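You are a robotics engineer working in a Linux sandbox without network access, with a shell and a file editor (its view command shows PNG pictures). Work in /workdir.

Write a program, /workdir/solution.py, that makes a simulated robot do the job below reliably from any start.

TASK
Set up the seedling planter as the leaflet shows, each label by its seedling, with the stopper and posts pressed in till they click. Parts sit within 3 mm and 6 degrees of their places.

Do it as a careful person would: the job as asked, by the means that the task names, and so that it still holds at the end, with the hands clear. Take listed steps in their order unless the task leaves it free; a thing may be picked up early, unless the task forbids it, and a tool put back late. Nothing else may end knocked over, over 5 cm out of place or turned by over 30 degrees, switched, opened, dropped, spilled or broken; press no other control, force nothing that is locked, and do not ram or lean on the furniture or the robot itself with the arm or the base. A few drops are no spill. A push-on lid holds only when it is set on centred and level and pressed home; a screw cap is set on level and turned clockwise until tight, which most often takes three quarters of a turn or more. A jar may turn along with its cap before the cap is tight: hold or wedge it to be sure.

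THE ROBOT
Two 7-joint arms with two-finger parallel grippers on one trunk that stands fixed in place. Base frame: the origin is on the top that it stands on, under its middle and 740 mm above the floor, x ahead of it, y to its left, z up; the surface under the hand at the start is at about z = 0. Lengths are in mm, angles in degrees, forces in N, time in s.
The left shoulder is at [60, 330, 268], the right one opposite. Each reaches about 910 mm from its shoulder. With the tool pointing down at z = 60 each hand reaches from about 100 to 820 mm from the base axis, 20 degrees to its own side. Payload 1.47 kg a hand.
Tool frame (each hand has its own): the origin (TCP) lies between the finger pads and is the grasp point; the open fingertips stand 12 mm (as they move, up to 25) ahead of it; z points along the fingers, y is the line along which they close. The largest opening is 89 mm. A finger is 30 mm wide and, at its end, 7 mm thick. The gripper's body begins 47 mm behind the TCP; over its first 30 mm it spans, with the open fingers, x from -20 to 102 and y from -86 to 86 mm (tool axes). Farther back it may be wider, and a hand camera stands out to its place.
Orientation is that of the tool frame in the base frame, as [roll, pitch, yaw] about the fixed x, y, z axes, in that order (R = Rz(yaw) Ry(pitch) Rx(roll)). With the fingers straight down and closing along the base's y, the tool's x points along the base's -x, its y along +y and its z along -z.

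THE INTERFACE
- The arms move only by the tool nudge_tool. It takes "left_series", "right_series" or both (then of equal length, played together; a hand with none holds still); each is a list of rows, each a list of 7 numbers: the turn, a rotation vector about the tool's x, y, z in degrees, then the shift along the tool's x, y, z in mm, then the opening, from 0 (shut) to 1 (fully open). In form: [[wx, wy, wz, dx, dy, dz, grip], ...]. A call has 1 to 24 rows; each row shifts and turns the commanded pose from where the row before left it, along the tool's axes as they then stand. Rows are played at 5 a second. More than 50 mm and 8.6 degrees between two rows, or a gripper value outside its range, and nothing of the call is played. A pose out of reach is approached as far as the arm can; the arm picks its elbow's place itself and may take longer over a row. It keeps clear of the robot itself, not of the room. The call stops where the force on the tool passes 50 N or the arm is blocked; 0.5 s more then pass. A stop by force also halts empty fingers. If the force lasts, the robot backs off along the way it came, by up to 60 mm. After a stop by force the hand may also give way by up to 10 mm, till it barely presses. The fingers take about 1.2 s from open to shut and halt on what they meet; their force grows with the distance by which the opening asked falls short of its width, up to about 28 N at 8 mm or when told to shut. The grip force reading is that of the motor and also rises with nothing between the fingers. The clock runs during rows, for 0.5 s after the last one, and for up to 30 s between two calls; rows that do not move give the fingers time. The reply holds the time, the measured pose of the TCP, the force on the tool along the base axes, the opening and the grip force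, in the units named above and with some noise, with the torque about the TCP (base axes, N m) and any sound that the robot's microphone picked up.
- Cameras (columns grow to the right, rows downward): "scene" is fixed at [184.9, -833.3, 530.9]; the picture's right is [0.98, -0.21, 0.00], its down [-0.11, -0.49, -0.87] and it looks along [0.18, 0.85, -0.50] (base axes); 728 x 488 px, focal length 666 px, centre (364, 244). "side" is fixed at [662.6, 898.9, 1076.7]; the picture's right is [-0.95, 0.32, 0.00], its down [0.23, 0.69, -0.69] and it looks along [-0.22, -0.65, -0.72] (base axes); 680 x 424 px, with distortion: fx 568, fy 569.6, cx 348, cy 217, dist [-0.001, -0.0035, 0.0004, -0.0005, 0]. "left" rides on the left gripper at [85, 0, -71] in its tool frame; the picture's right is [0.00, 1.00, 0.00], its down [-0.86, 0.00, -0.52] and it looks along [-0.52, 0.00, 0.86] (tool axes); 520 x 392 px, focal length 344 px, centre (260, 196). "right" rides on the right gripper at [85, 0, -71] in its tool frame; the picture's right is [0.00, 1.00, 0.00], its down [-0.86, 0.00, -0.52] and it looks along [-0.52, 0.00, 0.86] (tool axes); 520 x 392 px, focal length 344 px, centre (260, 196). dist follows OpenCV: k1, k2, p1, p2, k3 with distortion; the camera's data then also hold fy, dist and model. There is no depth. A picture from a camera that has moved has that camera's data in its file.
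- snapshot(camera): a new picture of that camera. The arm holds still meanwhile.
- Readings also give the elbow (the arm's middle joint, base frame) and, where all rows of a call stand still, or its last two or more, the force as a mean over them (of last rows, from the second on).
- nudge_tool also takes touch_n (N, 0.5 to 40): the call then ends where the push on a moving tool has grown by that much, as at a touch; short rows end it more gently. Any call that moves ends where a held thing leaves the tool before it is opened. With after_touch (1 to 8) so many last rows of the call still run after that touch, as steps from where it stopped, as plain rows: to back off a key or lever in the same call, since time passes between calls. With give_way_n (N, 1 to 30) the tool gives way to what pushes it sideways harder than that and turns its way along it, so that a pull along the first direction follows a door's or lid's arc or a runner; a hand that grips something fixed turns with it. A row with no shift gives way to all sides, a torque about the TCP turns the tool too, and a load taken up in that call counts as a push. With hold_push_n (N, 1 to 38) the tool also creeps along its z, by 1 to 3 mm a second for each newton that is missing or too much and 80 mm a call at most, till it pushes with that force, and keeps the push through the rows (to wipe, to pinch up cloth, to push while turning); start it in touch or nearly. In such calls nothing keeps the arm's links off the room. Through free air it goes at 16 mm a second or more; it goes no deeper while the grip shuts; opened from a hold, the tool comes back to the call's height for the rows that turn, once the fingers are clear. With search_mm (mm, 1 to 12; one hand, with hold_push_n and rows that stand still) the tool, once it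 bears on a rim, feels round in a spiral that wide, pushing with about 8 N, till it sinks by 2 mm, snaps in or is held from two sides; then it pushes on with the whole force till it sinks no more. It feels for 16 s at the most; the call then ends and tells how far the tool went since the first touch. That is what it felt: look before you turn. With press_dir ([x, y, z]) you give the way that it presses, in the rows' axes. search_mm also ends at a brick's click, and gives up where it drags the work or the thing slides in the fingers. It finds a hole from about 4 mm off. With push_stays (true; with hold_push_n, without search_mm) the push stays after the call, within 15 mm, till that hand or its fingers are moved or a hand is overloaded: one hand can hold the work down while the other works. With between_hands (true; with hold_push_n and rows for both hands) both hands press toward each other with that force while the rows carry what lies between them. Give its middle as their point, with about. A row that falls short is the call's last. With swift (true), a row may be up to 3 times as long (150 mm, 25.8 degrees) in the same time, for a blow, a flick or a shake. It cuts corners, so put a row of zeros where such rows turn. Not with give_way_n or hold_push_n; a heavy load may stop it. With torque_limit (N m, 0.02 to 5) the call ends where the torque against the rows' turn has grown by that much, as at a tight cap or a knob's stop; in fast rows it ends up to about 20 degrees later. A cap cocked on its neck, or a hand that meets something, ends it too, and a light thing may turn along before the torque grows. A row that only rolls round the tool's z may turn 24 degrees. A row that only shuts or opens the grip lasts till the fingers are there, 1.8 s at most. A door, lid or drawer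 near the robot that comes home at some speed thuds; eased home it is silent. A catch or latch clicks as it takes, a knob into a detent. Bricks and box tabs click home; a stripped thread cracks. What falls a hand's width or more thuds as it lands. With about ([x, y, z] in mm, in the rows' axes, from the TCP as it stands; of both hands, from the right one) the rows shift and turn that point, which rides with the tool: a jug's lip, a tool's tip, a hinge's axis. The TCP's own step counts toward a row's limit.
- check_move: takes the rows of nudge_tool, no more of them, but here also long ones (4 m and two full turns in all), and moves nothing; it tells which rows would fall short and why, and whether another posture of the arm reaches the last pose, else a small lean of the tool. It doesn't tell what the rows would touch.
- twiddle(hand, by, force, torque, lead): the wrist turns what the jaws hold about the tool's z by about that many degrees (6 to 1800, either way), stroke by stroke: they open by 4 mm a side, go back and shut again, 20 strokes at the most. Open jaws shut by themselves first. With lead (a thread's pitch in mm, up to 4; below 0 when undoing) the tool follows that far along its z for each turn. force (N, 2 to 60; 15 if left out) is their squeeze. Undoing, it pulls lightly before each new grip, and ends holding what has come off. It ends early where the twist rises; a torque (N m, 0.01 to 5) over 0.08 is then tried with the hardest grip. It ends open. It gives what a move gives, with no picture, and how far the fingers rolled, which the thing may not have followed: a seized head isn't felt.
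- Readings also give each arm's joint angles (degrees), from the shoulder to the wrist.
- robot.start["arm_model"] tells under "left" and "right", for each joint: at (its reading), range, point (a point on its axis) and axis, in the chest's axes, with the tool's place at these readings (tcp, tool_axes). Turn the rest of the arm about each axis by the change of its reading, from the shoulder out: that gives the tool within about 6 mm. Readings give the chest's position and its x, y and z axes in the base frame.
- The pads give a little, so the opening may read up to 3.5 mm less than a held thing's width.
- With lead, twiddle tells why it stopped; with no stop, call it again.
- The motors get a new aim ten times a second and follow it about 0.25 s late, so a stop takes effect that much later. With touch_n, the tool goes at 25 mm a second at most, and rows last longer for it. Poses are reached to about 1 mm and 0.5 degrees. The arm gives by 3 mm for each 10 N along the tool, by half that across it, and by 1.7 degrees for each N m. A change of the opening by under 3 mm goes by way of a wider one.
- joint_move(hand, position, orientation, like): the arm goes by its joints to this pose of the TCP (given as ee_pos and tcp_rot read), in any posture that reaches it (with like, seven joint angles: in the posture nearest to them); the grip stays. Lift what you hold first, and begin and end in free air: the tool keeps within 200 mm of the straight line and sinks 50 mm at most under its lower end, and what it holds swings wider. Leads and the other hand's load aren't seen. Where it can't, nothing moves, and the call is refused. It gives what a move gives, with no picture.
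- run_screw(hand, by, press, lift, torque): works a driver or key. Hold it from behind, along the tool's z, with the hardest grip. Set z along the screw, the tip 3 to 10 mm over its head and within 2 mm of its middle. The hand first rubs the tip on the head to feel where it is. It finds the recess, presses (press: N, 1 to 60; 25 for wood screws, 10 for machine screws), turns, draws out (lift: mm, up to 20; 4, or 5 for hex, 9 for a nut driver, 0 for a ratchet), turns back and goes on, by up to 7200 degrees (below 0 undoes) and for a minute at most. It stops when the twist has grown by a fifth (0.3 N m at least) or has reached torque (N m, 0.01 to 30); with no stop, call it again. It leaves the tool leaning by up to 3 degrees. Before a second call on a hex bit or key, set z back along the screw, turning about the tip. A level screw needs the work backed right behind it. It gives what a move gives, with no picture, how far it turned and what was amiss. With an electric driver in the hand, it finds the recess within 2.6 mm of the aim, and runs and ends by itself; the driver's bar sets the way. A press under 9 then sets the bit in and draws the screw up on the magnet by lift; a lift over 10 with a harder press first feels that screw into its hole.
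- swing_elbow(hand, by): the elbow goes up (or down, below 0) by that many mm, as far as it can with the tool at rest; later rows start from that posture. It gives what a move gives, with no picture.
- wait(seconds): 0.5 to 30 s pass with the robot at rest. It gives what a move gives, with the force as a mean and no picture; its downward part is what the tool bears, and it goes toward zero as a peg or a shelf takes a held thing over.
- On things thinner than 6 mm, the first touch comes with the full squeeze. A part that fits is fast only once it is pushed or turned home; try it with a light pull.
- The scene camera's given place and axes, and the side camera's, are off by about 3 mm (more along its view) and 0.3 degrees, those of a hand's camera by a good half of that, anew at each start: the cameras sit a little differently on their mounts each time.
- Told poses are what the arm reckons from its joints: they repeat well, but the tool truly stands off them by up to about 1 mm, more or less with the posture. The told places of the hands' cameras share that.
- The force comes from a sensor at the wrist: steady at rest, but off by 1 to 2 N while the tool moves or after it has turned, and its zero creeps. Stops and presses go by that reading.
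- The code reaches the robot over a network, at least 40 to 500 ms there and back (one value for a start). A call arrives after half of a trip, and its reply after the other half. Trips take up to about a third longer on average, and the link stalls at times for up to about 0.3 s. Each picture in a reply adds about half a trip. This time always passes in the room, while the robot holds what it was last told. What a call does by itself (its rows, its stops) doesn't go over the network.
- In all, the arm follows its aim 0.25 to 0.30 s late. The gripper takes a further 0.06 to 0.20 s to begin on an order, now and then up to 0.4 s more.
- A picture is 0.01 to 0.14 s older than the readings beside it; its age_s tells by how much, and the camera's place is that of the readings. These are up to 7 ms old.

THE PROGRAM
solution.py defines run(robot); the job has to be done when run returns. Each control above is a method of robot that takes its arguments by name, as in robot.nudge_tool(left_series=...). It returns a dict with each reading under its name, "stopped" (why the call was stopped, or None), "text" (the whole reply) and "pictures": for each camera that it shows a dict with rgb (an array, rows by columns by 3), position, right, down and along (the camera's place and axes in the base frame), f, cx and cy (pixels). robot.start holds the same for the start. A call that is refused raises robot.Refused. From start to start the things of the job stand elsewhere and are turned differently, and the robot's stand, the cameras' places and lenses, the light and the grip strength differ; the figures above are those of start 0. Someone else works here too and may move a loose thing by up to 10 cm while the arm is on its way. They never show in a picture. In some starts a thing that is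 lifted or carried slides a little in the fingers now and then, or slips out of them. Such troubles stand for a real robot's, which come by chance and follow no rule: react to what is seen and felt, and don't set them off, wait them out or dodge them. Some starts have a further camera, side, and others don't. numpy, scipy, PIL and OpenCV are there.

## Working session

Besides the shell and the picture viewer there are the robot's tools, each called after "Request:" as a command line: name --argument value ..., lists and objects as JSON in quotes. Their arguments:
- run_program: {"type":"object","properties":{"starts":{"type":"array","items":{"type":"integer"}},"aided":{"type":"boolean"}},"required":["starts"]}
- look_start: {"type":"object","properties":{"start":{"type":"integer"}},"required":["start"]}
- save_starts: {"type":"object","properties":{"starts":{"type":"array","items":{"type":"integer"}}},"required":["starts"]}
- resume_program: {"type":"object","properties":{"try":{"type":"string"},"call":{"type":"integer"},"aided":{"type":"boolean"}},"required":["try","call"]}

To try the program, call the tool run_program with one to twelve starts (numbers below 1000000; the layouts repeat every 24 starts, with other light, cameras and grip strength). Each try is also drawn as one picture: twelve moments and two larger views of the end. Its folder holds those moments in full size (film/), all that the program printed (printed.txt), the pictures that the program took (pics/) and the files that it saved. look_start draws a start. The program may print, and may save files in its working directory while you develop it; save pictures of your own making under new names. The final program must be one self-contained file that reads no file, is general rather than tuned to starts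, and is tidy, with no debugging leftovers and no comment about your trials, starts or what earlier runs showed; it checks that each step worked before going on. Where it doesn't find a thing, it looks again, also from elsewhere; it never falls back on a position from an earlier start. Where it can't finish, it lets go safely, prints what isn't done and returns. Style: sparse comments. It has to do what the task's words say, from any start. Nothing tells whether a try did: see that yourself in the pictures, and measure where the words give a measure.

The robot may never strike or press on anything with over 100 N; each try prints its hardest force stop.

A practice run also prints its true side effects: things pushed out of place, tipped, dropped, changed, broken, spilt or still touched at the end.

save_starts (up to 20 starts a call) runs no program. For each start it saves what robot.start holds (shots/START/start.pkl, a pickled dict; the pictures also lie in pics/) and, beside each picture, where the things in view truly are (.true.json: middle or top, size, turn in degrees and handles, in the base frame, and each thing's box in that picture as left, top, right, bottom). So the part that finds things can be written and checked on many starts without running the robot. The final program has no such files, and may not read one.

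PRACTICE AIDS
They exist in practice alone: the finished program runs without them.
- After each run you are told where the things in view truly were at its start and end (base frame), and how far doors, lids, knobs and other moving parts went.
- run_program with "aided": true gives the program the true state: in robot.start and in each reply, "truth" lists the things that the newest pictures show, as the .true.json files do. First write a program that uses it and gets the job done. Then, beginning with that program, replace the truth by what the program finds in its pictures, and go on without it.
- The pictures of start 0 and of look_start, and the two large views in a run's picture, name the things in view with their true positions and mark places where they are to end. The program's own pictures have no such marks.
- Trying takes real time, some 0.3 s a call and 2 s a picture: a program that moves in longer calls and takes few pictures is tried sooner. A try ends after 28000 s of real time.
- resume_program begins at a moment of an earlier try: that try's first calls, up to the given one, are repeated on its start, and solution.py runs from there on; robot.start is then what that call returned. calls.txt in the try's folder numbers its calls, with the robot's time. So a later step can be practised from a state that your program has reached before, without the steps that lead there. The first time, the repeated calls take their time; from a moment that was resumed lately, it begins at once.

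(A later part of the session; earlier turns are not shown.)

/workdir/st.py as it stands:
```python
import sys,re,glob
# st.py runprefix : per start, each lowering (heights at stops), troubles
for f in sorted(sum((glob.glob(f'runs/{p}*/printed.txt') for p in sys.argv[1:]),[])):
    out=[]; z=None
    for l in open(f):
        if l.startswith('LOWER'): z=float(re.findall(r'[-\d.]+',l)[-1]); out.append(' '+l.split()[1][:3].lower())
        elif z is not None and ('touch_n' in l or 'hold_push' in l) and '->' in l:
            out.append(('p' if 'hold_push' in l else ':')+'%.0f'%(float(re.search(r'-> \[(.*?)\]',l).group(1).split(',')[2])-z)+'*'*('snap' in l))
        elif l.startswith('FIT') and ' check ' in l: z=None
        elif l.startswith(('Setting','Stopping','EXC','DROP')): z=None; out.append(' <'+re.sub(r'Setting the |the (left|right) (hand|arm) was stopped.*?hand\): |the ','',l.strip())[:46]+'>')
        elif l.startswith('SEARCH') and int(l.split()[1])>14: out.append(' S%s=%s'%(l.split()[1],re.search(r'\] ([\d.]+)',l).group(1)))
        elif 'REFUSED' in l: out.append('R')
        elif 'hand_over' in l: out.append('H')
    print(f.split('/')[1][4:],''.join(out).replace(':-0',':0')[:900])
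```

Request:
run_program --starts '[108,109,110,111,112,113,114,115,116,117,118,119]' --aided true

```text
start 108: the program ran to its end; ended at 969 s after 662 calls; force stops 0; side effects: none; picture: runs/017_start108/film.png
truly, at the start (base frame, mm): planter trough middle [340.0, 196.0, 38.0], turned -86.0 degrees; planter deck middle [461.0, 467.0, 11.0], turned -5.0 degrees; net cup middle [81.0, 69.0, 26.0], turned -6.0 degrees; basil seedling middle [357.0, -118.0, 44.0], turned 2.0 degrees; basil label middle [415.0, -190.0, 26.0], turned -100.0 degrees; radish seedling middle [327.0, -276.0, 44.0], turned -169.0 degrees; radish label middle [444.0, -33.0, 26.0], turned -100.0 degrees; net cup middle [216.0, -113.0, 26.0], turned -132.0 degrees; squash seedling middle [303.0, -53.0, 44.0], turned -161.0 degrees; squash label middle [429.0, -112.0, 26.0], turned -100.0 degrees; grow light bar middle [198.0, 212.0, 10.0], turned -101.0 degrees; filler stopper middle [214.0, 610.0, 12.0], turned 52.0 degrees; lamp post middle [415.0, 626.0, 95.0], turned -108.0 degrees; lamp post middle [476.0, 606.0, 95.0], turned -108.0 degrees; leaflet middle [623.0, 160.0, 133.0], turned -95.0 degrees; label holder middle [429.0, -112.0, 9.0], turned -100.0 degrees
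truly, at the end (base frame, mm): planter trough middle [338.0, 198.0, 38.0], turned -86.0 degrees; planter deck middle [338.0, 199.0, 69.0], turned -86.0 degrees; net cup middle [349.0, 222.0, 54.0], turned -140.0 degrees; basil seedling middle [343.0, 297.0, 76.0], turned 34.0 degrees; basil label middle [293.0, 292.0, 88.0], turned -86.0 degrees; net cup middle [355.0, 147.0, 54.0], turned 76.0 degrees; radish seedling middle [350.0, 222.0, 76.0], turned -89.0 degrees; radish label middle [299.0, 218.0, 88.0], turned -86.0 degrees; net cup middle [343.0, 297.0, 54.0], turned 61.0 degrees; squash seedling middle [355.0, 147.0, 76.0], turned -156.0 degrees; squash label middle [305.0, 143.0, 88.0], turned -86.0 degrees; grow light bar middle [247.0, 195.0, 10.0], turned -83.0 degrees; filler stopper middle [359.0, 86.0, 71.0], turned -123.0 degrees; lamp post middle [326.0, 355.0, 151.0], turned -118.0 degrees; lamp post middle [350.0, 41.0, 151.0], turned -116.0 degrees

start 109: the program ran to its end; ended at 1125 s after 684 calls; force stops 0; side effects: none; picture: runs/017_start109/film.png
truly, at the start (base frame, mm): planter trough middle [410.0, 13.0, 38.0], turned 100.0 degrees; planter deck middle [428.0, 275.0, 11.0], turned -2.0 degrees; net cup middle [329.0, -311.0, 26.0], turned -20.0 degrees; basil seedling middle [169.0, -315.0, 44.0], turned -24.0 degrees; basil label middle [461.0, -387.0, 26.0], turned -95.0 degrees; net cup middle [169.0, -228.0, 26.0], turned 82.0 degrees; radish seedling middle [345.0, -412.0, 44.0], turned 162.0 degrees; radish label middle [476.0, -227.0, 26.0], turned -95.0 degrees; net cup middle [242.0, -378.0, 26.0], turned -105.0 degrees; squash seedling middle [254.0, -287.0, 44.0], turned 5.0 degrees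; squash label middle [468.0, -307.0, 26.0], turned -95.0 degrees; grow light bar middle [145.0, 77.0, 10.0], turned -71.0 degrees; filler stopper middle [263.0, 456.0, 12.0], turned 82.0 degrees; lamp post middle [439.0, 422.0, 95.0], turned -98.0 degrees; lamp post middle [503.0, 413.0, 95.0], turned -98.0 degrees; label holder middle [468.0, -307.0, 9.0], turned -95.0 degrees
truly, at the end (base frame, mm): planter trough middle [410.0, 13.0, 38.0], turned 100.0 degrees; planter deck middle [410.0, 13.0, 69.0], turned 101.0 degrees; net cup middle [417.0, -84.0, 54.0], turned 20.0 degrees; basil seedling middle [417.0, -84.0, 76.0], turned 62.0 degrees; basil label middle [466.0, -75.0, 88.0], turned 101.0 degrees; net cup middle [389.0, 63.0, 54.0], turned -165.0 degrees; radish seedling middle [402.0, -10.0, 76.0], turned -67.0 degrees; radish label middle [452.0, -1.0, 88.0], turned 100.0 degrees; net cup middle [402.0, -10.0, 54.0], turned -19.0 degrees; squash seedling middle [388.0, 62.0, 76.0], turned 46.0 degrees; squash label middle [438.0, 73.0, 88.0], turned 101.0 degrees; grow light bar middle [410.0, 13.0, 233.0], turned -80.0 degrees; filler stopper middle [378.0, 123.0, 71.0], turned 2.0 degrees; lamp post middle [439.0, -142.0, 151.0], turned -170.0 degrees; lamp post middle [382.0, 167.0, 151.0], turned -139.0 degrees

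start 110: the program ran to its end; ended at 1848 s after 987 calls; force stops 0; side effects: none; picture: runs/017_start110/film.png
truly, at the start (base frame, mm): planter trough middle [344.0, -97.0, 38.0], turned -90.0 degrees; planter deck middle [395.0, 166.0, 11.0], turned 4.0 degrees; net cup middle [144.0, -114.0, 26.0], turned 137.0 degrees; basil seedling middle [338.0, -399.0, 44.0], turned -51.0 degrees; basil label middle [434.0, -540.0, 26.0], turned -96.0 degrees; net cup middle [460.0, -231.0, 26.0], turned -143.0 degrees; radish seedling middle [296.0, -504.0, 44.0], turned -22.0 degrees; radish label middle [452.0, -380.0, 26.0], turned -96.0 degrees; net cup middle [174.0, -428.0, 26.0], turned 44.0 degrees; squash seedling middle [331.0, -311.0, 44.0], turned 103.0 degrees; squash label middle [443.0, -460.0, 26.0], turned -96.0 degrees; grow light bar middle [243.0, -149.0, 10.0], turned -90.0 degrees; filler stopper middle [387.0, 377.0, 12.0], turned 155.0 degrees; lamp post middle [387.0, 295.0, 95.0], turned -103.0 degrees; lamp post middle [450.0, 280.0, 95.0], turned -103.0 degrees; label holder middle [443.0, -460.0, 9.0], turned -96.0 degrees
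truly, at the end (base frame, mm): planter trough middle [344.0, -97.0, 38.0], turned -90.0 degrees; planter deck middle [343.0, -96.0, 69.0], turned -90.0 degrees; net cup middle [356.0, 1.0, 54.0], turned -177.0 degrees; basil seedling middle [356.0, 1.0, 76.0], turned 53.0 degrees; basil label middle [305.0, 1.0, 88.0], turned 90.0 degrees; net cup middle [355.0, -149.0, 54.0], turned -139.0 degrees; radish seedling middle [356.0, -73.0, 76.0], turned 113.0 degrees; radish label middle [305.0, -73.0, 88.0], turned -90.0 degrees; net cup middle [356.0, -73.0, 54.0], turned 89.0 degrees; squash seedling middle [355.0, -150.0, 76.0], turned 161.0 degrees; squash label middle [305.0, -148.0, 88.0], turned -90.0 degrees; grow light bar middle [344.0, -96.0, 233.0], turned -90.0 degrees; filler stopper middle [355.0, -210.0, 71.0], turned 71.0 degrees; lamp post middle [343.0, 60.0, 151.0], turned -144.0 degrees; lamp post middle [344.0, -254.0, 151.0], turned -105.0 degrees

start 111: the program ran to its end; ended at 1538 s after 864 calls; force stops 7, the hardest at 140 N; side effects: none; picture: runs/017_start111/film.png
truly, at the start (base frame, mm): planter trough middle [378.0, 190.0, 38.0], turned -78.0 degrees; planter deck middle [276.0, 487.0, 11.0], turned 180.0 degrees; net cup middle [339.0, -209.0, 26.0], turned 92.0 degrees; basil seedling middle [343.0, -123.0, 44.0], turned 100.0 degrees; basil label middle [505.0, -210.0, 26.0], turned -72.0 degrees; net cup middle [104.0, 51.0, 26.0], turned 31.0 degrees; radish seedling middle [275.0, -95.0, 44.0], turned 65.0 degrees; radish label middle [454.0, -58.0, 26.0], turned -72.0 degrees; net cup middle [73.0, -179.0, 26.0], turned 163.0 degrees; squash seedling middle [356.0, -65.0, 44.0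], turned -91.0 degrees; squash label middle [479.0, -134.0, 26.0], turned -72.0 degrees; grow light bar middle [229.0, 209.0, 10.0], turned -90.0 degrees; filler stopper middle [298.0, 659.0, 12.0], turned 41.0 degrees; lamp post middle [325.0, 589.0, 95.0], turned -87.0 degrees; lamp post middle [390.0, 592.0, 95.0], turned -87.0 degrees; label holder middle [479.0, -134.0, 9.0], turned -72.0 degrees
truly, at the end (base frame, mm): planter trough middle [378.0, 190.0, 38.0], turned -78.0 degrees; planter deck middle [378.0, 190.0, 69.0], turned -78.0 degrees; net cup middle [370.0, 287.0, 54.0], turned -167.0 degrees; basil seedling middle [370.0, 287.0, 76.0], turned -173.0 degrees; basil label middle [321.0, 277.0, 88.0], turned -78.0 degrees; net cup middle [402.0, 141.0, 54.0], turned 23.0 degrees; radish seedling middle [384.0, 215.0, 76.0], turned 1.0 degrees; radish label middle [337.0, 204.0, 88.0], turned -78.0 degrees; net cup middle [385.0, 214.0, 54.0], turned -66.0 degrees; squash seedling middle [402.0, 141.0, 76.0], turned -79.0 degrees; squash label middle [352.0, 131.0, 88.0], turned -77.0 degrees; grow light bar middle [229.0, 209.0, 10.0], turned -90.0 degrees; filler stopper middle [414.0, 81.0, 71.0], turned -112.0 degrees; lamp post middle [334.0, 597.0, 95.0], turned -83.0 degrees; lamp post middle [592.0, 116.0, 8.0], turned -175.0 degrees

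start 112: the program ran to its end; ended at 884 s after 646 calls; force stops 0; side effects: none; picture: runs/017_start112/film.png
truly, at the start (base frame, mm): planter trough middle [332.0, 203.0, 38.0], turned -92.0 degrees; planter deck middle [493.0, 280.0, 11.0], turned -92.0 degrees; net cup middle [258.0, -86.0, 26.0], turned -56.0 degrees; basil seedling middle [343.0, -149.0, 44.0], turned -170.0 degrees; basil label middle [508.0, -102.0, 26.0], turned -104.0 degrees; net cup middle [165.0, -75.0, 26.0], turned -162.0 degrees; radish seedling middle [419.0, -218.0, 44.0], turned 110.0 degrees; radish label middle [547.0, 53.0, 26.0], turned -104.0 degrees; net cup middle [86.0, 105.0, 26.0], turned 108.0 degrees; squash seedling middle [443.0, -81.0, 44.0], turned -69.0 degrees; squash label middle [528.0, -24.0, 26.0], turned -104.0 degrees; grow light bar middle [217.0, 232.0, 10.0], turned 93.0 degrees; filler stopper middle [288.0, 639.0, 12.0], turned -179.0 degrees; lamp post middle [301.0, 464.0, 95.0], turned -99.0 degrees; lamp post middle [365.0, 454.0, 95.0], turned -99.0 degrees; label holder middle [528.0, -24.0, 9.0], turned -104.0 degrees
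truly, at the end (base frame, mm): planter trough middle [332.0, 203.0, 38.0], turned -92.0 degrees; planter deck middle [333.0, 202.0, 69.0], turned -92.0 degrees; net cup middle [346.0, 224.0, 54.0], turned 18.0 degrees; basil seedling middle [349.0, 299.0, 76.0], turned -171.0 degrees; basil label middle [298.0, 300.0, 88.0], turned -92.0 degrees; net cup middle [348.0, 299.0, 54.0], turned -149.0 degrees; radish seedling middle [347.0, 224.0, 76.0], turned 168.0 degrees; radish label middle [296.0, 225.0, 88.0], turned -92.0 degrees; net cup middle [344.0, 149.0, 54.0], turned 75.0 degrees; squash seedling middle [345.0, 149.0, 76.0], turned 34.0 degrees; squash label middle [294.0, 150.0, 88.0], turned -92.0 degrees; grow light bar middle [332.0, 203.0, 233.0], turned 88.0 degrees; filler stopper middle [342.0, 88.0, 71.0], turned 30.0 degrees; lamp post middle [336.0, 360.0, 151.0], turned -136.0 degrees; lamp post middle [328.0, 46.0, 151.0], turned -107.0 degrees

start 113: the program did not end by itself; ended at 1052 s after 573 calls; force stops 0; side effects: none; picture: runs/017_start113/film.png
truly, at the start (base frame, mm): planter trough middle [380.0, 184.0, 38.0], turned -87.0 degrees; planter deck middle [448.0, 485.0, 11.0], turned -6.0 degrees; net cup middle [58.0, 98.0, 26.0], turned 121.0 degrees; basil seedling middle [365.0, -109.0, 44.0], turned -101.0 degrees; basil label middle [424.0, -200.0, 26.0], turned -94.0 degrees; net cup middle [530.0, -197.0, 26.0], turned 68.0 degrees; radish seedling middle [247.0, -216.0, 44.0], turned -160.0 degrees; radish label middle [435.0, -40.0, 26.0], turned -94.0 degrees; net cup middle [136.0, -90.0, 26.0], turned -137.0 degrees; squash seedling middle [278.0, -82.0, 44.0], turned -81.0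 degrees; squash label middle [430.0, -120.0, 26.0], turned -94.0 degrees; grow light bar middle [262.0, 173.0, 10.0], turned -88.0 degrees; filler stopper middle [216.0, 559.0, 12.0], turned -63.0 degrees; lamp post middle [401.0, 624.0, 95.0], turned -82.0 degrees; lamp post middle [466.0, 633.0, 95.0], turned -82.0 degrees; leaflet middle [642.0, 90.0, 133.0], turned -83.0 degrees
truly, at the end (base frame, mm): planter trough middle [380.0, 184.0, 38.0], turned -87.0 degrees; planter deck middle [380.0, 185.0, 69.0], turned -87.0 degrees; net cup middle [391.0, 207.0, 54.0], turned 79.0 degrees; basil seedling middle [386.0, 283.0, 76.0], turned -113.0 degrees; basil label middle [441.0, -96.0, 37.0], turned -96.0 degrees; net cup middle [395.0, 133.0, 54.0], turned 87.0 degrees; radish seedling middle [391.0, 208.0, 76.0], turned -112.0 degrees; radish label middle [435.0, -40.0, 26.0], turned -94.0 degrees; net cup middle [386.0, 283.0, 54.0], turned -74.0 degrees; squash seedling middle [395.0, 133.0, 76.0], turned -77.0 degrees; squash label middle [429.0, -120.0, 26.0], turned -94.0 degrees; grow light bar middle [262.0, 173.0, 10.0], turned -88.0 degrees; filler stopper middle [398.0, 72.0, 71.0], turned 165.0 degrees; lamp post middle [401.0, 624.0, 95.0], turned -82.0 degrees; lamp post middle [466.0, 633.0, 95.0], turned -82.0 degrees; label holder middle [429.0, -120.0, 9.0], turned -94.0 degrees

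  # 1016.2 joint l [ 70. 720. 440.]  -> [70.4, 720.2, 440.1] [-179.9, 0.2, 87.8] F[-0.5, 0.2, 0.1] T[-0.01, -0.08, 0.0] o9.9/0.1 [-85. -13.  -3.  95.  -1.  98.   0.] 
  # 1018.7 joint r [ 409.5 -573.5  391.8]  -> [409.8, -572.1, 392.4] [177.0, -3.3, -74.4] F[-0.4, 0.3, 0.2] T[-0.01, -0.07, 0.01] o88.8/0.1 [-32.  -9.  -0. 100.  -4.  89.  42.] 
  # 1021.7 joint r [ 490.7 -180.9  342.5]  -> [490.6, -181.7, 342.9] [-179.9, -7.9, -60.0] F[-0.7, 0.1, 1.3] T[0.02, -0.09, 0.01] o88.8/0.0 [ 20.  -6.   3. 105.  -8.  80.  84.] 
  # 1023.1 wait r []  -> [490.7, -182.0, 342.9] [-179.9, -7.9, -60.0] F[-0.5, 0.1, 1.1] T[0.02, -0.06, 0.01] o88.8/0.1  
PIC 83 right call 557
  # 1026.4 joint r [526.8 -46.3 342.5]  -> [527.1, -47.0, 343.0] [179.9, -8.0, 30.2] F[-0.9, -0.6, 2.5] T[0.09, -0.1, 0.0] o88.8/0.1 [24.  7.  8. 92. -1. 73.  2.] 
  # 1027.9 wait r []  -> [527.0, -47.1, 342.3] [179.9, -7.9, 30.0] F[-1.2, 0.0, 2.0] T[0.01, -0.14, -0.01] o88.8/0.0  
PIC 84 right call 560
  # 1032.6 joint r [356.  -46.3 342.5]  -> [355.9, -46.3, 342.4] [-180.0, -7.8, 150.1] F[0.9, -1.4, -5.2] T[0.28, 0.24, -0.02] o88.8/0.0 [  37.  -11.    2.  110.    8.   84. -112.] 
  # 1034.0 wait r []  -> [355.9, -46.3, 342.6] [-180.0, -7.8, 150.1] F[1.1, -1.3, -5.4] T[0.26, 0.27, -0.01] o88.8/0.2  
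PIC 85 right call 563
SEARCH 179 basil label [83, 84, 85] 1.51 [441. -96.  36.] -95 1 ([441.0, -96.0, 37.0], -96.0, 0)
  # 1038.3 nudge r 1x[0. 0. 0. 0. 0. 0.] g89  -> [355.9, -46.3, 342.6] [-180.0, -7.8, 150.1] F[0.9, -1.3, -5.6] T[0.27, 0.23, -0.01] o88.8/0.1  
  # 1039.9 joint r [416.9 -82.2 190.5]  -> [417.2, -82.3, 190.6] [-179.9, -7.9, 150.1] F[0.7, -1.4, -5.3] T[0.26, 0.19, -0.01] o88.8/0.0 [  33.   -1.   -2.  124.    8.   61. -123.] 
  # 1041.3 wait r []  -> [417.0, -82.4, 190.4] [-180.0, -7.8, 150.1] F[0.9, -1.2, -5.2] T[0.24, 0.23, 0.0] o88.8/0.1  
PIC 86 right call 567
  # 1044.9 joint r [454.4 -72.1 190.5]  -> [454.5, -71.6, 190.8] [179.9, -7.9, 59.9] F[-1.0, 0.0, 1.3] T[0.01, -0.15, -0.02] o88.8/0.0 [ 31.  -2.   1. 128.   5.  48. -31.] 
  # 1046.3 wait r []  -> [454.8, -72.1, 190.6] [-180.0, -7.9, 60.0] F[-1.0, 0.1, 1.1] T[-0.01, -0.14, -0.01] o88.8/0.0  
PIC 87 right call 570
  # 1050.0 joint r [ 464.5 -109.7  190.5]  -> [465.0, -110.0, 190.0] [-179.8, -7.9, -30.2] F[-0.7, 0.1, 2.2] T[0.02, -0.07, 0.02] o88.8/0.0 [ 28.  -2.   4. 127.  -9.  52.  66.] 
  # 1051.5 wait r []  -> [465.0, -110.0, 189.8] [-179.9, -7.8, -30.1] F[-1.1, 0.3, 2.3] T[-0.01, -0.11, 0.02] o88.8/0.3  
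PIC 88 right call 573

start 114: the program ran to its end; ended at 921 s after 580 calls; force stops 0; side effects: none; picture: runs/017_start114/film.png
truly, at the start (base frame, mm): planter trough middle [405.0, -16.0, 38.0], turned -89.0 degrees; planter deck middle [320.0, 247.0, 11.0], turned 3.0 degrees; net cup middle [565.0, -378.0, 26.0], turned -69.0 degrees; basil seedling middle [255.0, -390.0, 44.0], turned -128.0 degrees; basil label middle [418.0, -434.0, 26.0], turned -88.0 degrees; net cup middle [263.0, -254.0, 26.0], turned 63.0 degrees; radish seedling middle [235.0, -484.0, 44.0], turned 116.0 degrees; radish label middle [412.0, -275.0, 26.0], turned -88.0 degrees; net cup middle [517.0, -208.0, 26.0], turned 66.0 degrees; squash seedling middle [353.0, -315.0, 44.0], turned -19.0 degrees; squash label middle [415.0, -355.0, 26.0], turned -88.0 degrees; grow light bar middle [234.0, -18.0, 10.0], turned 115.0 degrees; filler stopper middle [202.0, 398.0, 12.0], turned -2.0 degrees; lamp post middle [362.0, 401.0, 95.0], turned -90.0 degrees; lamp post middle [427.0, 400.0, 95.0], turned -90.0 degrees; leaflet middle [695.0, 11.0, 133.0], turned -85.0 degrees
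truly, at the end (base frame, mm): planter trough middle [404.0, -18.0, 38.0], turned -89.0 degrees; planter deck middle [405.0, -17.0, 69.0], turned -89.0 degrees; net cup middle [417.0, 5.0, 54.0], turned -53.0 degrees; basil seedling middle [415.0, 80.0, 76.0], turned -173.0 degrees; basil label middle [365.0, 80.0, 88.0], turned -89.0 degrees; net cup middle [416.0, 80.0, 54.0], turned 68.0 degrees; radish seedling middle [418.0, 6.0, 76.0], turned -153.0 degrees; radish label middle [366.0, 4.0, 88.0], turned -89.0 degrees; net cup middle [418.0, -70.0, 54.0], turned 81.0 degrees; squash seedling middle [419.0, -70.0, 76.0], turned 59.0 degrees; squash label middle [368.0, -71.0, 88.0], turned -89.0 degrees; grow light bar middle [404.0, -18.0, 233.0], turned 91.0 degrees; filler stopper middle [419.0, -131.0, 71.0], turned 59.0 degrees; lamp post middle [402.0, 139.0, 151.0], turned -116.0 degrees; lamp post middle [407.0, -175.0, 151.0], turned -161.0 degrees

start 115: the program ran to its end; ended at 1278 s after 828 calls; force stops 0; side effects: none; picture: runs/017_start115/film.png
truly, at the start (base frame, mm): planter trough middle [311.0, -156.0, 38.0], turned -84.0 degrees; planter deck middle [258.0, 135.0, 11.0], turned 179.0 degrees; net cup middle [102.0, -453.0, 26.0], turned 48.0 degrees; basil seedling middle [200.0, -463.0, 44.0], turned 10.0 degrees; basil label middle [444.0, -536.0, 26.0], turned -92.0 degrees; net cup middle [96.0, -592.0, 26.0], turned 32.0 degrees; radish seedling middle [254.0, -563.0, 44.0], turned -159.0 degrees; radish label middle [449.0, -376.0, 26.0], turned -92.0 degrees; net cup middle [357.0, -557.0, 26.0], turned -60.0 degrees; squash seedling middle [323.0, -375.0, 44.0], turned -108.0 degrees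; squash label middle [447.0, -456.0, 26.0], turned -92.0 degrees; grow light bar middle [165.0, -155.0, 10.0], turned -83.0 degrees; filler stopper middle [256.0, 318.0, 12.0], turned -54.0 degrees; lamp post middle [267.0, 233.0, 95.0], turned -90.0 degrees; lamp post middle [332.0, 233.0, 95.0], turned -90.0 degrees; leaflet middle [593.0, -91.0, 133.0], turned -100.0 degrees
truly, at the end (base frame, mm): planter trough middle [311.0, -156.0, 38.0], turned -85.0 degrees; planter deck middle [311.0, -156.0, 69.0], turned -85.0 degrees; net cup middle [328.0, -208.0, 54.0], turned 112.0 degrees; basil seedling middle [314.0, -59.0, 76.0], turned 61.0 degrees; basil label middle [264.0, -63.0, 88.0], turned -85.0 degrees; net cup middle [314.0, -58.0, 54.0], turned 142.0 degrees; radish seedling middle [321.0, -132.0, 76.0], turned -19.0 degrees; radish label middle [271.0, -138.0, 88.0], turned -85.0 degrees; net cup middle [321.0, -133.0, 54.0], turned -83.0 degrees; squash seedling middle [329.0, -207.0, 76.0], turned 64.0 degrees; squash label middle [278.0, -213.0, 88.0], turned -84.0 degrees; grow light bar middle [116.0, -161.0, 22.0], turned -75.0 degrees; filler stopper middle [333.0, -268.0, 71.0], turned -5.0 degrees; lamp post middle [296.0, 0.0, 151.0], turned 97.0 degrees; lamp post middle [325.0, -313.0, 151.0], turned -85.0 degrees

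start 116: the program ran to its end; ended at 1427 s after 935 calls; force stops 1, the hardest at 62 N; side effects: none; picture: runs/017_start116/film.png
truly, at the start (base frame, mm): planter trough middle [292.0, 279.0, 38.0], turned -85.0 degrees; planter deck middle [465.0, 428.0, 11.0], turned 86.0 degrees; net cup middle [141.0, 127.0, 26.0], turned -93.0 degrees; basil seedling middle [345.0, -85.0, 44.0], turned -101.0 degrees; basil label middle [429.0, -55.0, 26.0], turned -110.0 degrees; net cup middle [334.0, -275.0, 26.0], turned 40.0 degrees; radish seedling middle [256.0, -91.0, 44.0], turned 147.0 degrees; radish label middle [484.0, 95.0, 26.0], turned -110.0 degrees; net cup middle [169.0, -184.0, 26.0], turned 80.0 degrees; squash seedling middle [355.0, 37.0, 44.0], turned 67.0 degrees; squash label middle [457.0, 20.0, 26.0], turned -110.0 degrees; grow light bar middle [66.0, 574.0, 10.0], turned 59.0 degrees; filler stopper middle [242.0, 713.0, 12.0], turned 103.0 degrees; lamp post middle [299.0, 639.0, 95.0], turned -88.0 degrees; lamp post middle [364.0, 641.0, 95.0], turned -88.0 degrees; label holder middle [457.0, 20.0, 9.0], turned -110.0 degrees
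truly, at the end (base frame, mm): planter trough middle [292.0, 279.0, 38.0], turned -85.0 degrees; planter deck middle [292.0, 280.0, 69.0], turned -85.0 degrees; net cup middle [295.0, 377.0, 54.0], turned -91.0 degrees; basil seedling middle [295.0, 377.0, 76.0], turned -66.0 degrees; basil label middle [245.0, 373.0, 88.0], turned 95.0 degrees; net cup middle [303.0, 303.0, 54.0], turned 30.0 degrees; radish seedling middle [303.0, 302.0, 76.0], turned -106.0 degrees; radish label middle [252.0, 298.0, 88.0], turned -85.0 degrees; net cup middle [310.0, 228.0, 54.0], turned -35.0 degrees; squash seedling middle [310.0, 228.0, 76.0], turned 58.0 degrees; squash label middle [259.0, 223.0, 88.0], turned -84.0 degrees; grow light bar middle [110.0, 548.0, 10.0], turned 60.0 degrees; filler stopper middle [315.0, 167.0, 71.0], turned -71.0 degrees; lamp post middle [277.0, 435.0, 151.0], turned -23.0 degrees; lamp post middle [307.0, 123.0, 151.0], turned -100.0 degrees

start 117: the program ran to its end; ended at 1468 s after 902 calls; force stops 0; side effects: none; picture: runs/017_start117/film.png
truly, at the start (base frame, mm): planter trough middle [290.0, -67.0, 38.0], turned 96.0 degrees; planter deck middle [438.0, 25.0, 11.0], turned 89.0 degrees; net cup middle [416.0, -230.0, 26.0], turned -67.0 degrees; basil seedling middle [162.0, -260.0, 44.0], turned 42.0 degrees; basil label middle [415.0, -512.0, 26.0], turned -107.0 degrees; net cup middle [61.0, -132.0, 26.0], turned -50.0 degrees; radish seedling middle [232.0, -469.0, 44.0], turned 6.0 degrees; radish label middle [462.0, -359.0, 26.0], turned -107.0 degrees; net cup middle [121.0, -484.0, 26.0], turned 151.0 degrees; squash seedling middle [162.0, -189.0, 44.0], turned -86.0 degrees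; squash label middle [438.0, -436.0, 26.0], turned -107.0 degrees; grow light bar middle [174.0, 49.0, 10.0], turned 91.0 degrees; filler stopper middle [175.0, 331.0, 12.0], turned -2.0 degrees; lamp post middle [319.0, 272.0, 95.0], turned -122.0 degrees; lamp post middle [374.0, 238.0, 95.0], turned -122.0 degrees; leaflet middle [635.0, -227.0, 133.0], turned -83.0 degrees
truly, at the end (base frame, mm): planter trough middle [290.0, -67.0, 38.0], turned 96.0 degrees; planter deck middle [290.0, -66.0, 69.0], turned 96.0 degrees; net cup middle [272.0, -14.0, 54.0], turned -6.0 degrees; basil seedling middle [287.0, -163.0, 76.0], turned 33.0 degrees; basil label middle [337.0, -159.0, 88.0], turned 96.0 degrees; net cup middle [280.0, -89.0, 54.0], turned 79.0 degrees; radish seedling middle [280.0, -90.0, 76.0], turned 72.0 degrees; radish label middle [330.0, -84.0, 88.0], turned 96.0 degrees; net cup middle [287.0, -164.0, 54.0], turned -160.0 degrees; squash seedling middle [272.0, -14.0, 76.0], turned -67.0 degrees; squash label middle [322.0, -9.0, 88.0], turned 96.0 degrees; grow light bar middle [291.0, -67.0, 233.0], turned 96.0 degrees; filler stopper middle [266.0, 46.0, 71.0], turned -86.0 degrees; lamp post middle [306.0, -223.0, 151.0], turned -174.0 degrees; lamp post middle [274.0, 89.0, 151.0], turned -129.0 degrees

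start 118: the program ran to its end; ended at 1945 s after 1258 calls; force stops 0; side effects: none; picture: runs/017_start118/film.png
truly, at the start (base frame, mm): planter trough middle [352.0, -95.0, 38.0], turned -83.0 degrees; planter deck middle [329.0, 194.0, 11.0], turned 0.0 degrees; net cup middle [358.0, -626.0, 26.0], turned -57.0 degrees; basil seedling middle [303.0, -313.0, 44.0], turned 71.0 degrees; basil label middle [433.0, -520.0, 26.0], turned -96.0 degrees; net cup middle [247.0, -442.0, 26.0], turned -145.0 degrees; radish seedling middle [363.0, -458.0, 44.0], turned 30.0 degrees; radish label middle [451.0, -361.0, 26.0], turned -96.0 degrees; net cup middle [133.0, -483.0, 26.0], turned 30.0 degrees; squash seedling middle [332.0, -384.0, 44.0], turned 153.0 degrees; squash label middle [442.0, -441.0, 26.0], turned -96.0 degrees; grow light bar middle [219.0, -150.0, 10.0], turned 87.0 degrees; filler stopper middle [185.0, 328.0, 12.0], turned 126.0 degrees; lamp post middle [359.0, 332.0, 95.0], turned -93.0 degrees; lamp post middle [424.0, 328.0, 95.0], turned -93.0 degrees; label holder middle [442.0, -441.0, 9.0], turned -96.0 degrees
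truly, at the end (base frame, mm): planter trough middle [352.0, -95.0, 38.0], turned -83.0 degrees; planter deck middle [352.0, -94.0, 69.0], turned -83.0 degrees; net cup middle [352.0, 3.0, 54.0], turned -43.0 degrees; basil seedling middle [352.0, 4.0, 76.0], turned 64.0 degrees; basil label middle [302.0, -3.0, 88.0], turned -83.0 degrees; net cup middle [371.0, -145.0, 54.0], turned -153.0 degrees; radish seedling middle [348.0, -194.0, 87.0], turned 30.0 degrees; radish label middle [312.0, -77.0, 88.0], turned -83.0 degrees; net cup middle [362.0, -71.0, 54.0], turned 96.0 degrees; squash seedling middle [372.0, -146.0, 76.0], turned -125.0 degrees; squash label middle [320.0, -400.0, 2.0], turned 0.0 degrees; grow light bar middle [353.0, -95.0, 233.0], turned 97.0 degrees; filler stopper middle [378.0, -206.0, 71.0], turned -137.0 degrees; lamp post middle [332.0, 60.0, 151.0], turned -143.0 degrees; lamp post middle [372.0, -251.0, 151.0], turned 162.0 degrees

start 119: the program ran to its end; ended at 1458 s after 966 calls; force stops 2, the hardest at 50 N; side effects: planter post1 on the floor; picture: runs/017_start119/film.png
truly, at the start (base frame, mm): planter trough middle [191.0, -90.0, 38.0], turned -78.0 degrees; planter deck middle [401.0, 173.0, 11.0], turned 1.0 degrees; net cup middle [103.0, -496.0, 26.0], turned 79.0 degrees; basil seedling middle [283.0, -418.0, 44.0], turned 59.0 degrees; basil label middle [428.0, -491.0, 26.0], turned -91.0 degrees; net cup middle [338.0, -103.0, 26.0], turned -4.0 degrees; radish seedling middle [465.0, -596.0, 44.0], turned 164.0 degrees; radish label middle [432.0, -331.0, 26.0], turned -91.0 degrees; net cup middle [523.0, -437.0, 26.0], turned -67.0 degrees; squash seedling middle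 [346.0, -395.0, 44.0], turned 148.0 degrees; squash label middle [430.0, -411.0, 26.0], turned -91.0 degrees; grow light bar middle [454.0, -108.0, 10.0], turned -102.0 degrees; filler stopper middle [210.0, 279.0, 12.0], turned -34.0 degrees; lamp post middle [373.0, 311.0, 95.0], turned -84.0 degrees; lamp post middle [438.0, 318.0, 95.0], turned -84.0 degrees; label holder middle [430.0, -411.0, 9.0], turned -91.0 degrees
truly, at the end (base frame, mm): planter trough middle [191.0, -90.0, 38.0], turned -78.0 degrees; planter deck middle [191.0, -89.0, 69.0], turned -79.0 degrees; net cup middle [213.0, -138.0, 54.0], turned 164.0 degrees; basil seedling middle [185.0, 9.0, 76.0], turned 84.0 degrees; basil label middle [134.0, -1.0, 88.0], turned -78.0 degrees; net cup middle [184.0, 9.0, 54.0], turned 7.0 degrees; radish seedling middle [199.0, -66.0, 76.0], turned -63.0 degrees; radish label middle [149.0, -75.0, 88.0], turned -78.0 degrees; net cup middle [199.0, -65.0, 54.0], turned -41.0 degrees; squash seedling middle [212.0, -138.0, 76.0], turned -100.0 degrees; squash label middle [164.0, -148.0, 88.0], turned -79.0 degrees; grow light bar middle [454.0, -108.0, 10.0], turned -102.0 degrees; filler stopper middle [225.0, -198.0, 71.0], turned -1.0 degrees; lamp post middle [159.0, 64.0, 151.0], turned 98.0 degrees; lamp post middle [-280.0, -44.0, -732.0], turned -76.0 degrees
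```

```bash
cd /workdir; python3 st.py 017 | sed -E 's/ (cup|see|lab|pos|sto):(-?[01]|[0-9]+p-?[01]\*?:-?[01])\*?( |$)/ ./g; s/\.(cup|see|lab|pos|sto):(-?[01]|[0-9]+p-?[01]\*?:-?[01])\*?/../g; s/<[a-z ]*: [a-z ]* slipped out.>//g; s/nudge_tool|joint_move|wait//g' | cut -c1-700
```

```text
start108  dec:0 <stopper: stopper is not where it was.> S28=1.85 S29=1.87 .. <DROP net cup  [352. 218. 183.]>  S68=1.61 S69=1.64 .. ..:-1 .. .. .<DROP post  [327. 354. 280.]>  S184=1.19 S185=1.2 .<DROP light bar  [199. 210. 170.]>  S217=1.78 S218=1.81 <Stopping (dev skip) no hand has room to take l>
start109  <DROP deck  [427. 247.  57.]>  S19=1.5 S20=1.47 dec:-1 .. .. .. .. .. .. <DROP light bar  [143.  76. 167.]>  S167=1.74 S168=1.81 bar:10:25 bar:11:25 bar:0
start110  <DROP deck  [423. 129. 172.]>  S19=1.53 S20=1.49 <deck: deck was laid down for a better grip.> S41=1.52 S42=1.5 dec:0 <DROP stopper  [386. 377. 154.]>  S79=1.93 S80=1.91 <stopper: stopper is not between fingers.> S101=1.81 S102=1.77HH .. .<DROP net cup  [ 356. -150.  182.]>  S157=1.56 S158=1.66 .. <DROP squash seedling  [ 331. -311.  >  S199=1.48 S200=1.62 <squash seedling: squash seedling was laid down> S221=1.51 S222=1.57HH see:-2 <DROP basil label  [ 434. -540.  221.>  S261=1.47 S262=1.58HH .. .. <DROP post  [344.  60. 280.]>  S335=1.33 S336=1.33 .bar:0
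start111  <DROP deck  [276. 526. 280.]>  S19=0.87 S20=1.51 S35=0.0 dec:0 .. .<DROP net cup  [104.  52.  84.]>  S80=1.42 S81=1.48HH .. .. .<DROP radish label  [338. 203. 171.]>  S160=1.36 S161=1.28 .<DROP post  [500. 324. 280.]>  S196=1.11 S197=1.11 <Stopping (dev skip) no hand has room to take p> <post: post holder is not where it was.> S221=1.5 S236=0.63 <post: post is not between fingers.> S246=0.63 S248=0.0 S250=0.59 S252=0.55 S254=0.54 S256=0.22 S258=0.87 S259=0.9 <post: force on tool passed its limit at 140 N > <post: force on tool passed its limit at 124 N > <post: force on tool passed its limit at 50 N (> <post: force on tool passed its limit at 50 N (> <post: force on tool passed it
start112  dec:0 .. .. .. .. <DROP radish label  [548.  53.  68.]>  S103=1.2 S104=1.47 .. .<DROP post  [301. 464. 183.]>  S157=1.02 S158=1.05 .bar:0
start113  dec:0 .. .. .. .<DROP basil label  [ 422. -200.  156.>  S91=1.51 S92=1.56 <basil label: basil label is out of fingers' re> S113=1.51 S114=1.55 <basil label: basil label is out of fingers' re> S135=1.46 S136=1.51 <basil label: basil label is out of fingers' re> S157=1.51 S158=1.51 <basil label: basil label is out of fingers' re> S179=1.51
start114  dec:0 .. .. ..:0 .. lab:13p4:4p4:4 .. pos:9p-5*:-5 bar:6
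start115  <deck: deck is not where it was.> S20=1.52 S21=1.52 dec:-1 sto:8p2*:2 .<DROP net cup  [ 356. -557.  180.]>  S69=1.68 S70=1.74 .. <DROP basil seedling  [315. -61. 205.]>  S107=1.36 S108=1.36 .. .. .. <DROP post  [266. 234. 281.]>  S197=0.88 S198=1.01HH pos:0p-1p-1:43p42 <post: it does not click this way up.>HH . S263=0.69 S264=0.94 <Stopping (dev skip) no hand has room to take l>
start116  <DROP deck  [501. 426. 172.]>  S19=1.48 S20=1.47 dec:-1 .<DROP net cup  [295. 376. 184.]>  S63=1.58 S64=1.68 .. see:2 <DROP radish seedling  [257. -91. 194>  S111=1.55 S112=1.48HH see:0:0 .<DROP basil label  [429. -55. 156.]>  S161=1.24 S162=1.59HH .. .. <DROP post  [298. 638. 280.]>  S231=0.94 S232=0.96HH pos:25:24 <post: it does not go in.> <post: post was laid down for a better grip.> S292=1.05 S293=1.19HH <post: there is no room to put post down.> pos:1p1p1:43p43 <post: it does not click this way up.>HH .<light bar: force on tool passed its limit at 6> <DROP light bar  [ 65. 572. 166.]> <light bar: light bar slipped
start117  dec:0 .<DROP net cup  [ 122. -486.   87.]>  S37=1.47 S38=1.48 S47=0.49 <net cup: net cup is not where it was.> S61=1.46 S62=1.55 S71=0.69 S72=1.65 S75=0.68 S76=1.49HH .<DROP net cup  [  62. -131.  182.]>  S101=1.62 S102=1.67 .<DROP net cup  [ 415. -230.  180.]>  S131=1.36 S132=1.41 <net cup: net cup was laid down for a better gr> S153=1.43 S154=1.55HH cup:0RRR <basil seedling: right arm finds no way to [ 16> .. .. <DROP radish label  [330. -84. 171.]>  S234=1.23 S235=1.18 .. .<DROP light bar  [146.  48. 171.]>  S289=1.53 S290=1.83 bar:0
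start118  <DROP deck  [328. 155.  56.]>  S19=1.5 S20=1.51  S42=1.45 S43=1.42 dec:13:32 <deck: it does not go in.> dec:0 .. .. .<DROP radish seedling  [ 364. -458.  >  S129=1.44 S130=1.44 <Stopping (dev skip) no hand has room to take r> .. .<DROP squash label  [ 440. -441.  175>  S188=1.52 S189=1.32  S210=1.31 S211=1.61 <squash label: squash label is not where it was> S233=1.52 S234=1.25 <squash label: squash label was laid down for a> S255=1.5 S256=1.47 <squash label: squash label was laid down for a> S277=1.54 S278=1.45 <squash label: squash label was laid down for a> S299=1.51 S300=1.48 <squash label: squash label was laid down for a> S
start119  <deck: deck is not where it was.> S20=1.5 S21=1.5 S23=0.0 dec:0 <DROP stopper  [284.  51. 223.]>  S52=1.64 S53=1.69HH .. .. <DROP basil seedling  [ 283. -418.   >  S112=1.49 S113=1.53 .. <DROP squash seedling  [ 213. -140.  205.]>  S154=0.79 S155=0.93 <Stopping (dev skip) no hand has room to take s> .. .<DROP post  [440. 318. 282.]>  S215=0.7 S216=0.0 S217=0.67 S218=0.59 S219=7 S220=0.7 S221=0.78 S222=0.71 S223=0.72 S224=0.0 S225=0.0 S226=0.63 S227=0.67 S228=0.0 <Stopping (dev skip) post cannot be found> <DROP post  [374. 311. 278.]>  S234=0.69RRR S235=6 S236=0.57 S237=0.93 S238=0.97 <post: force on tool passed its l
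```

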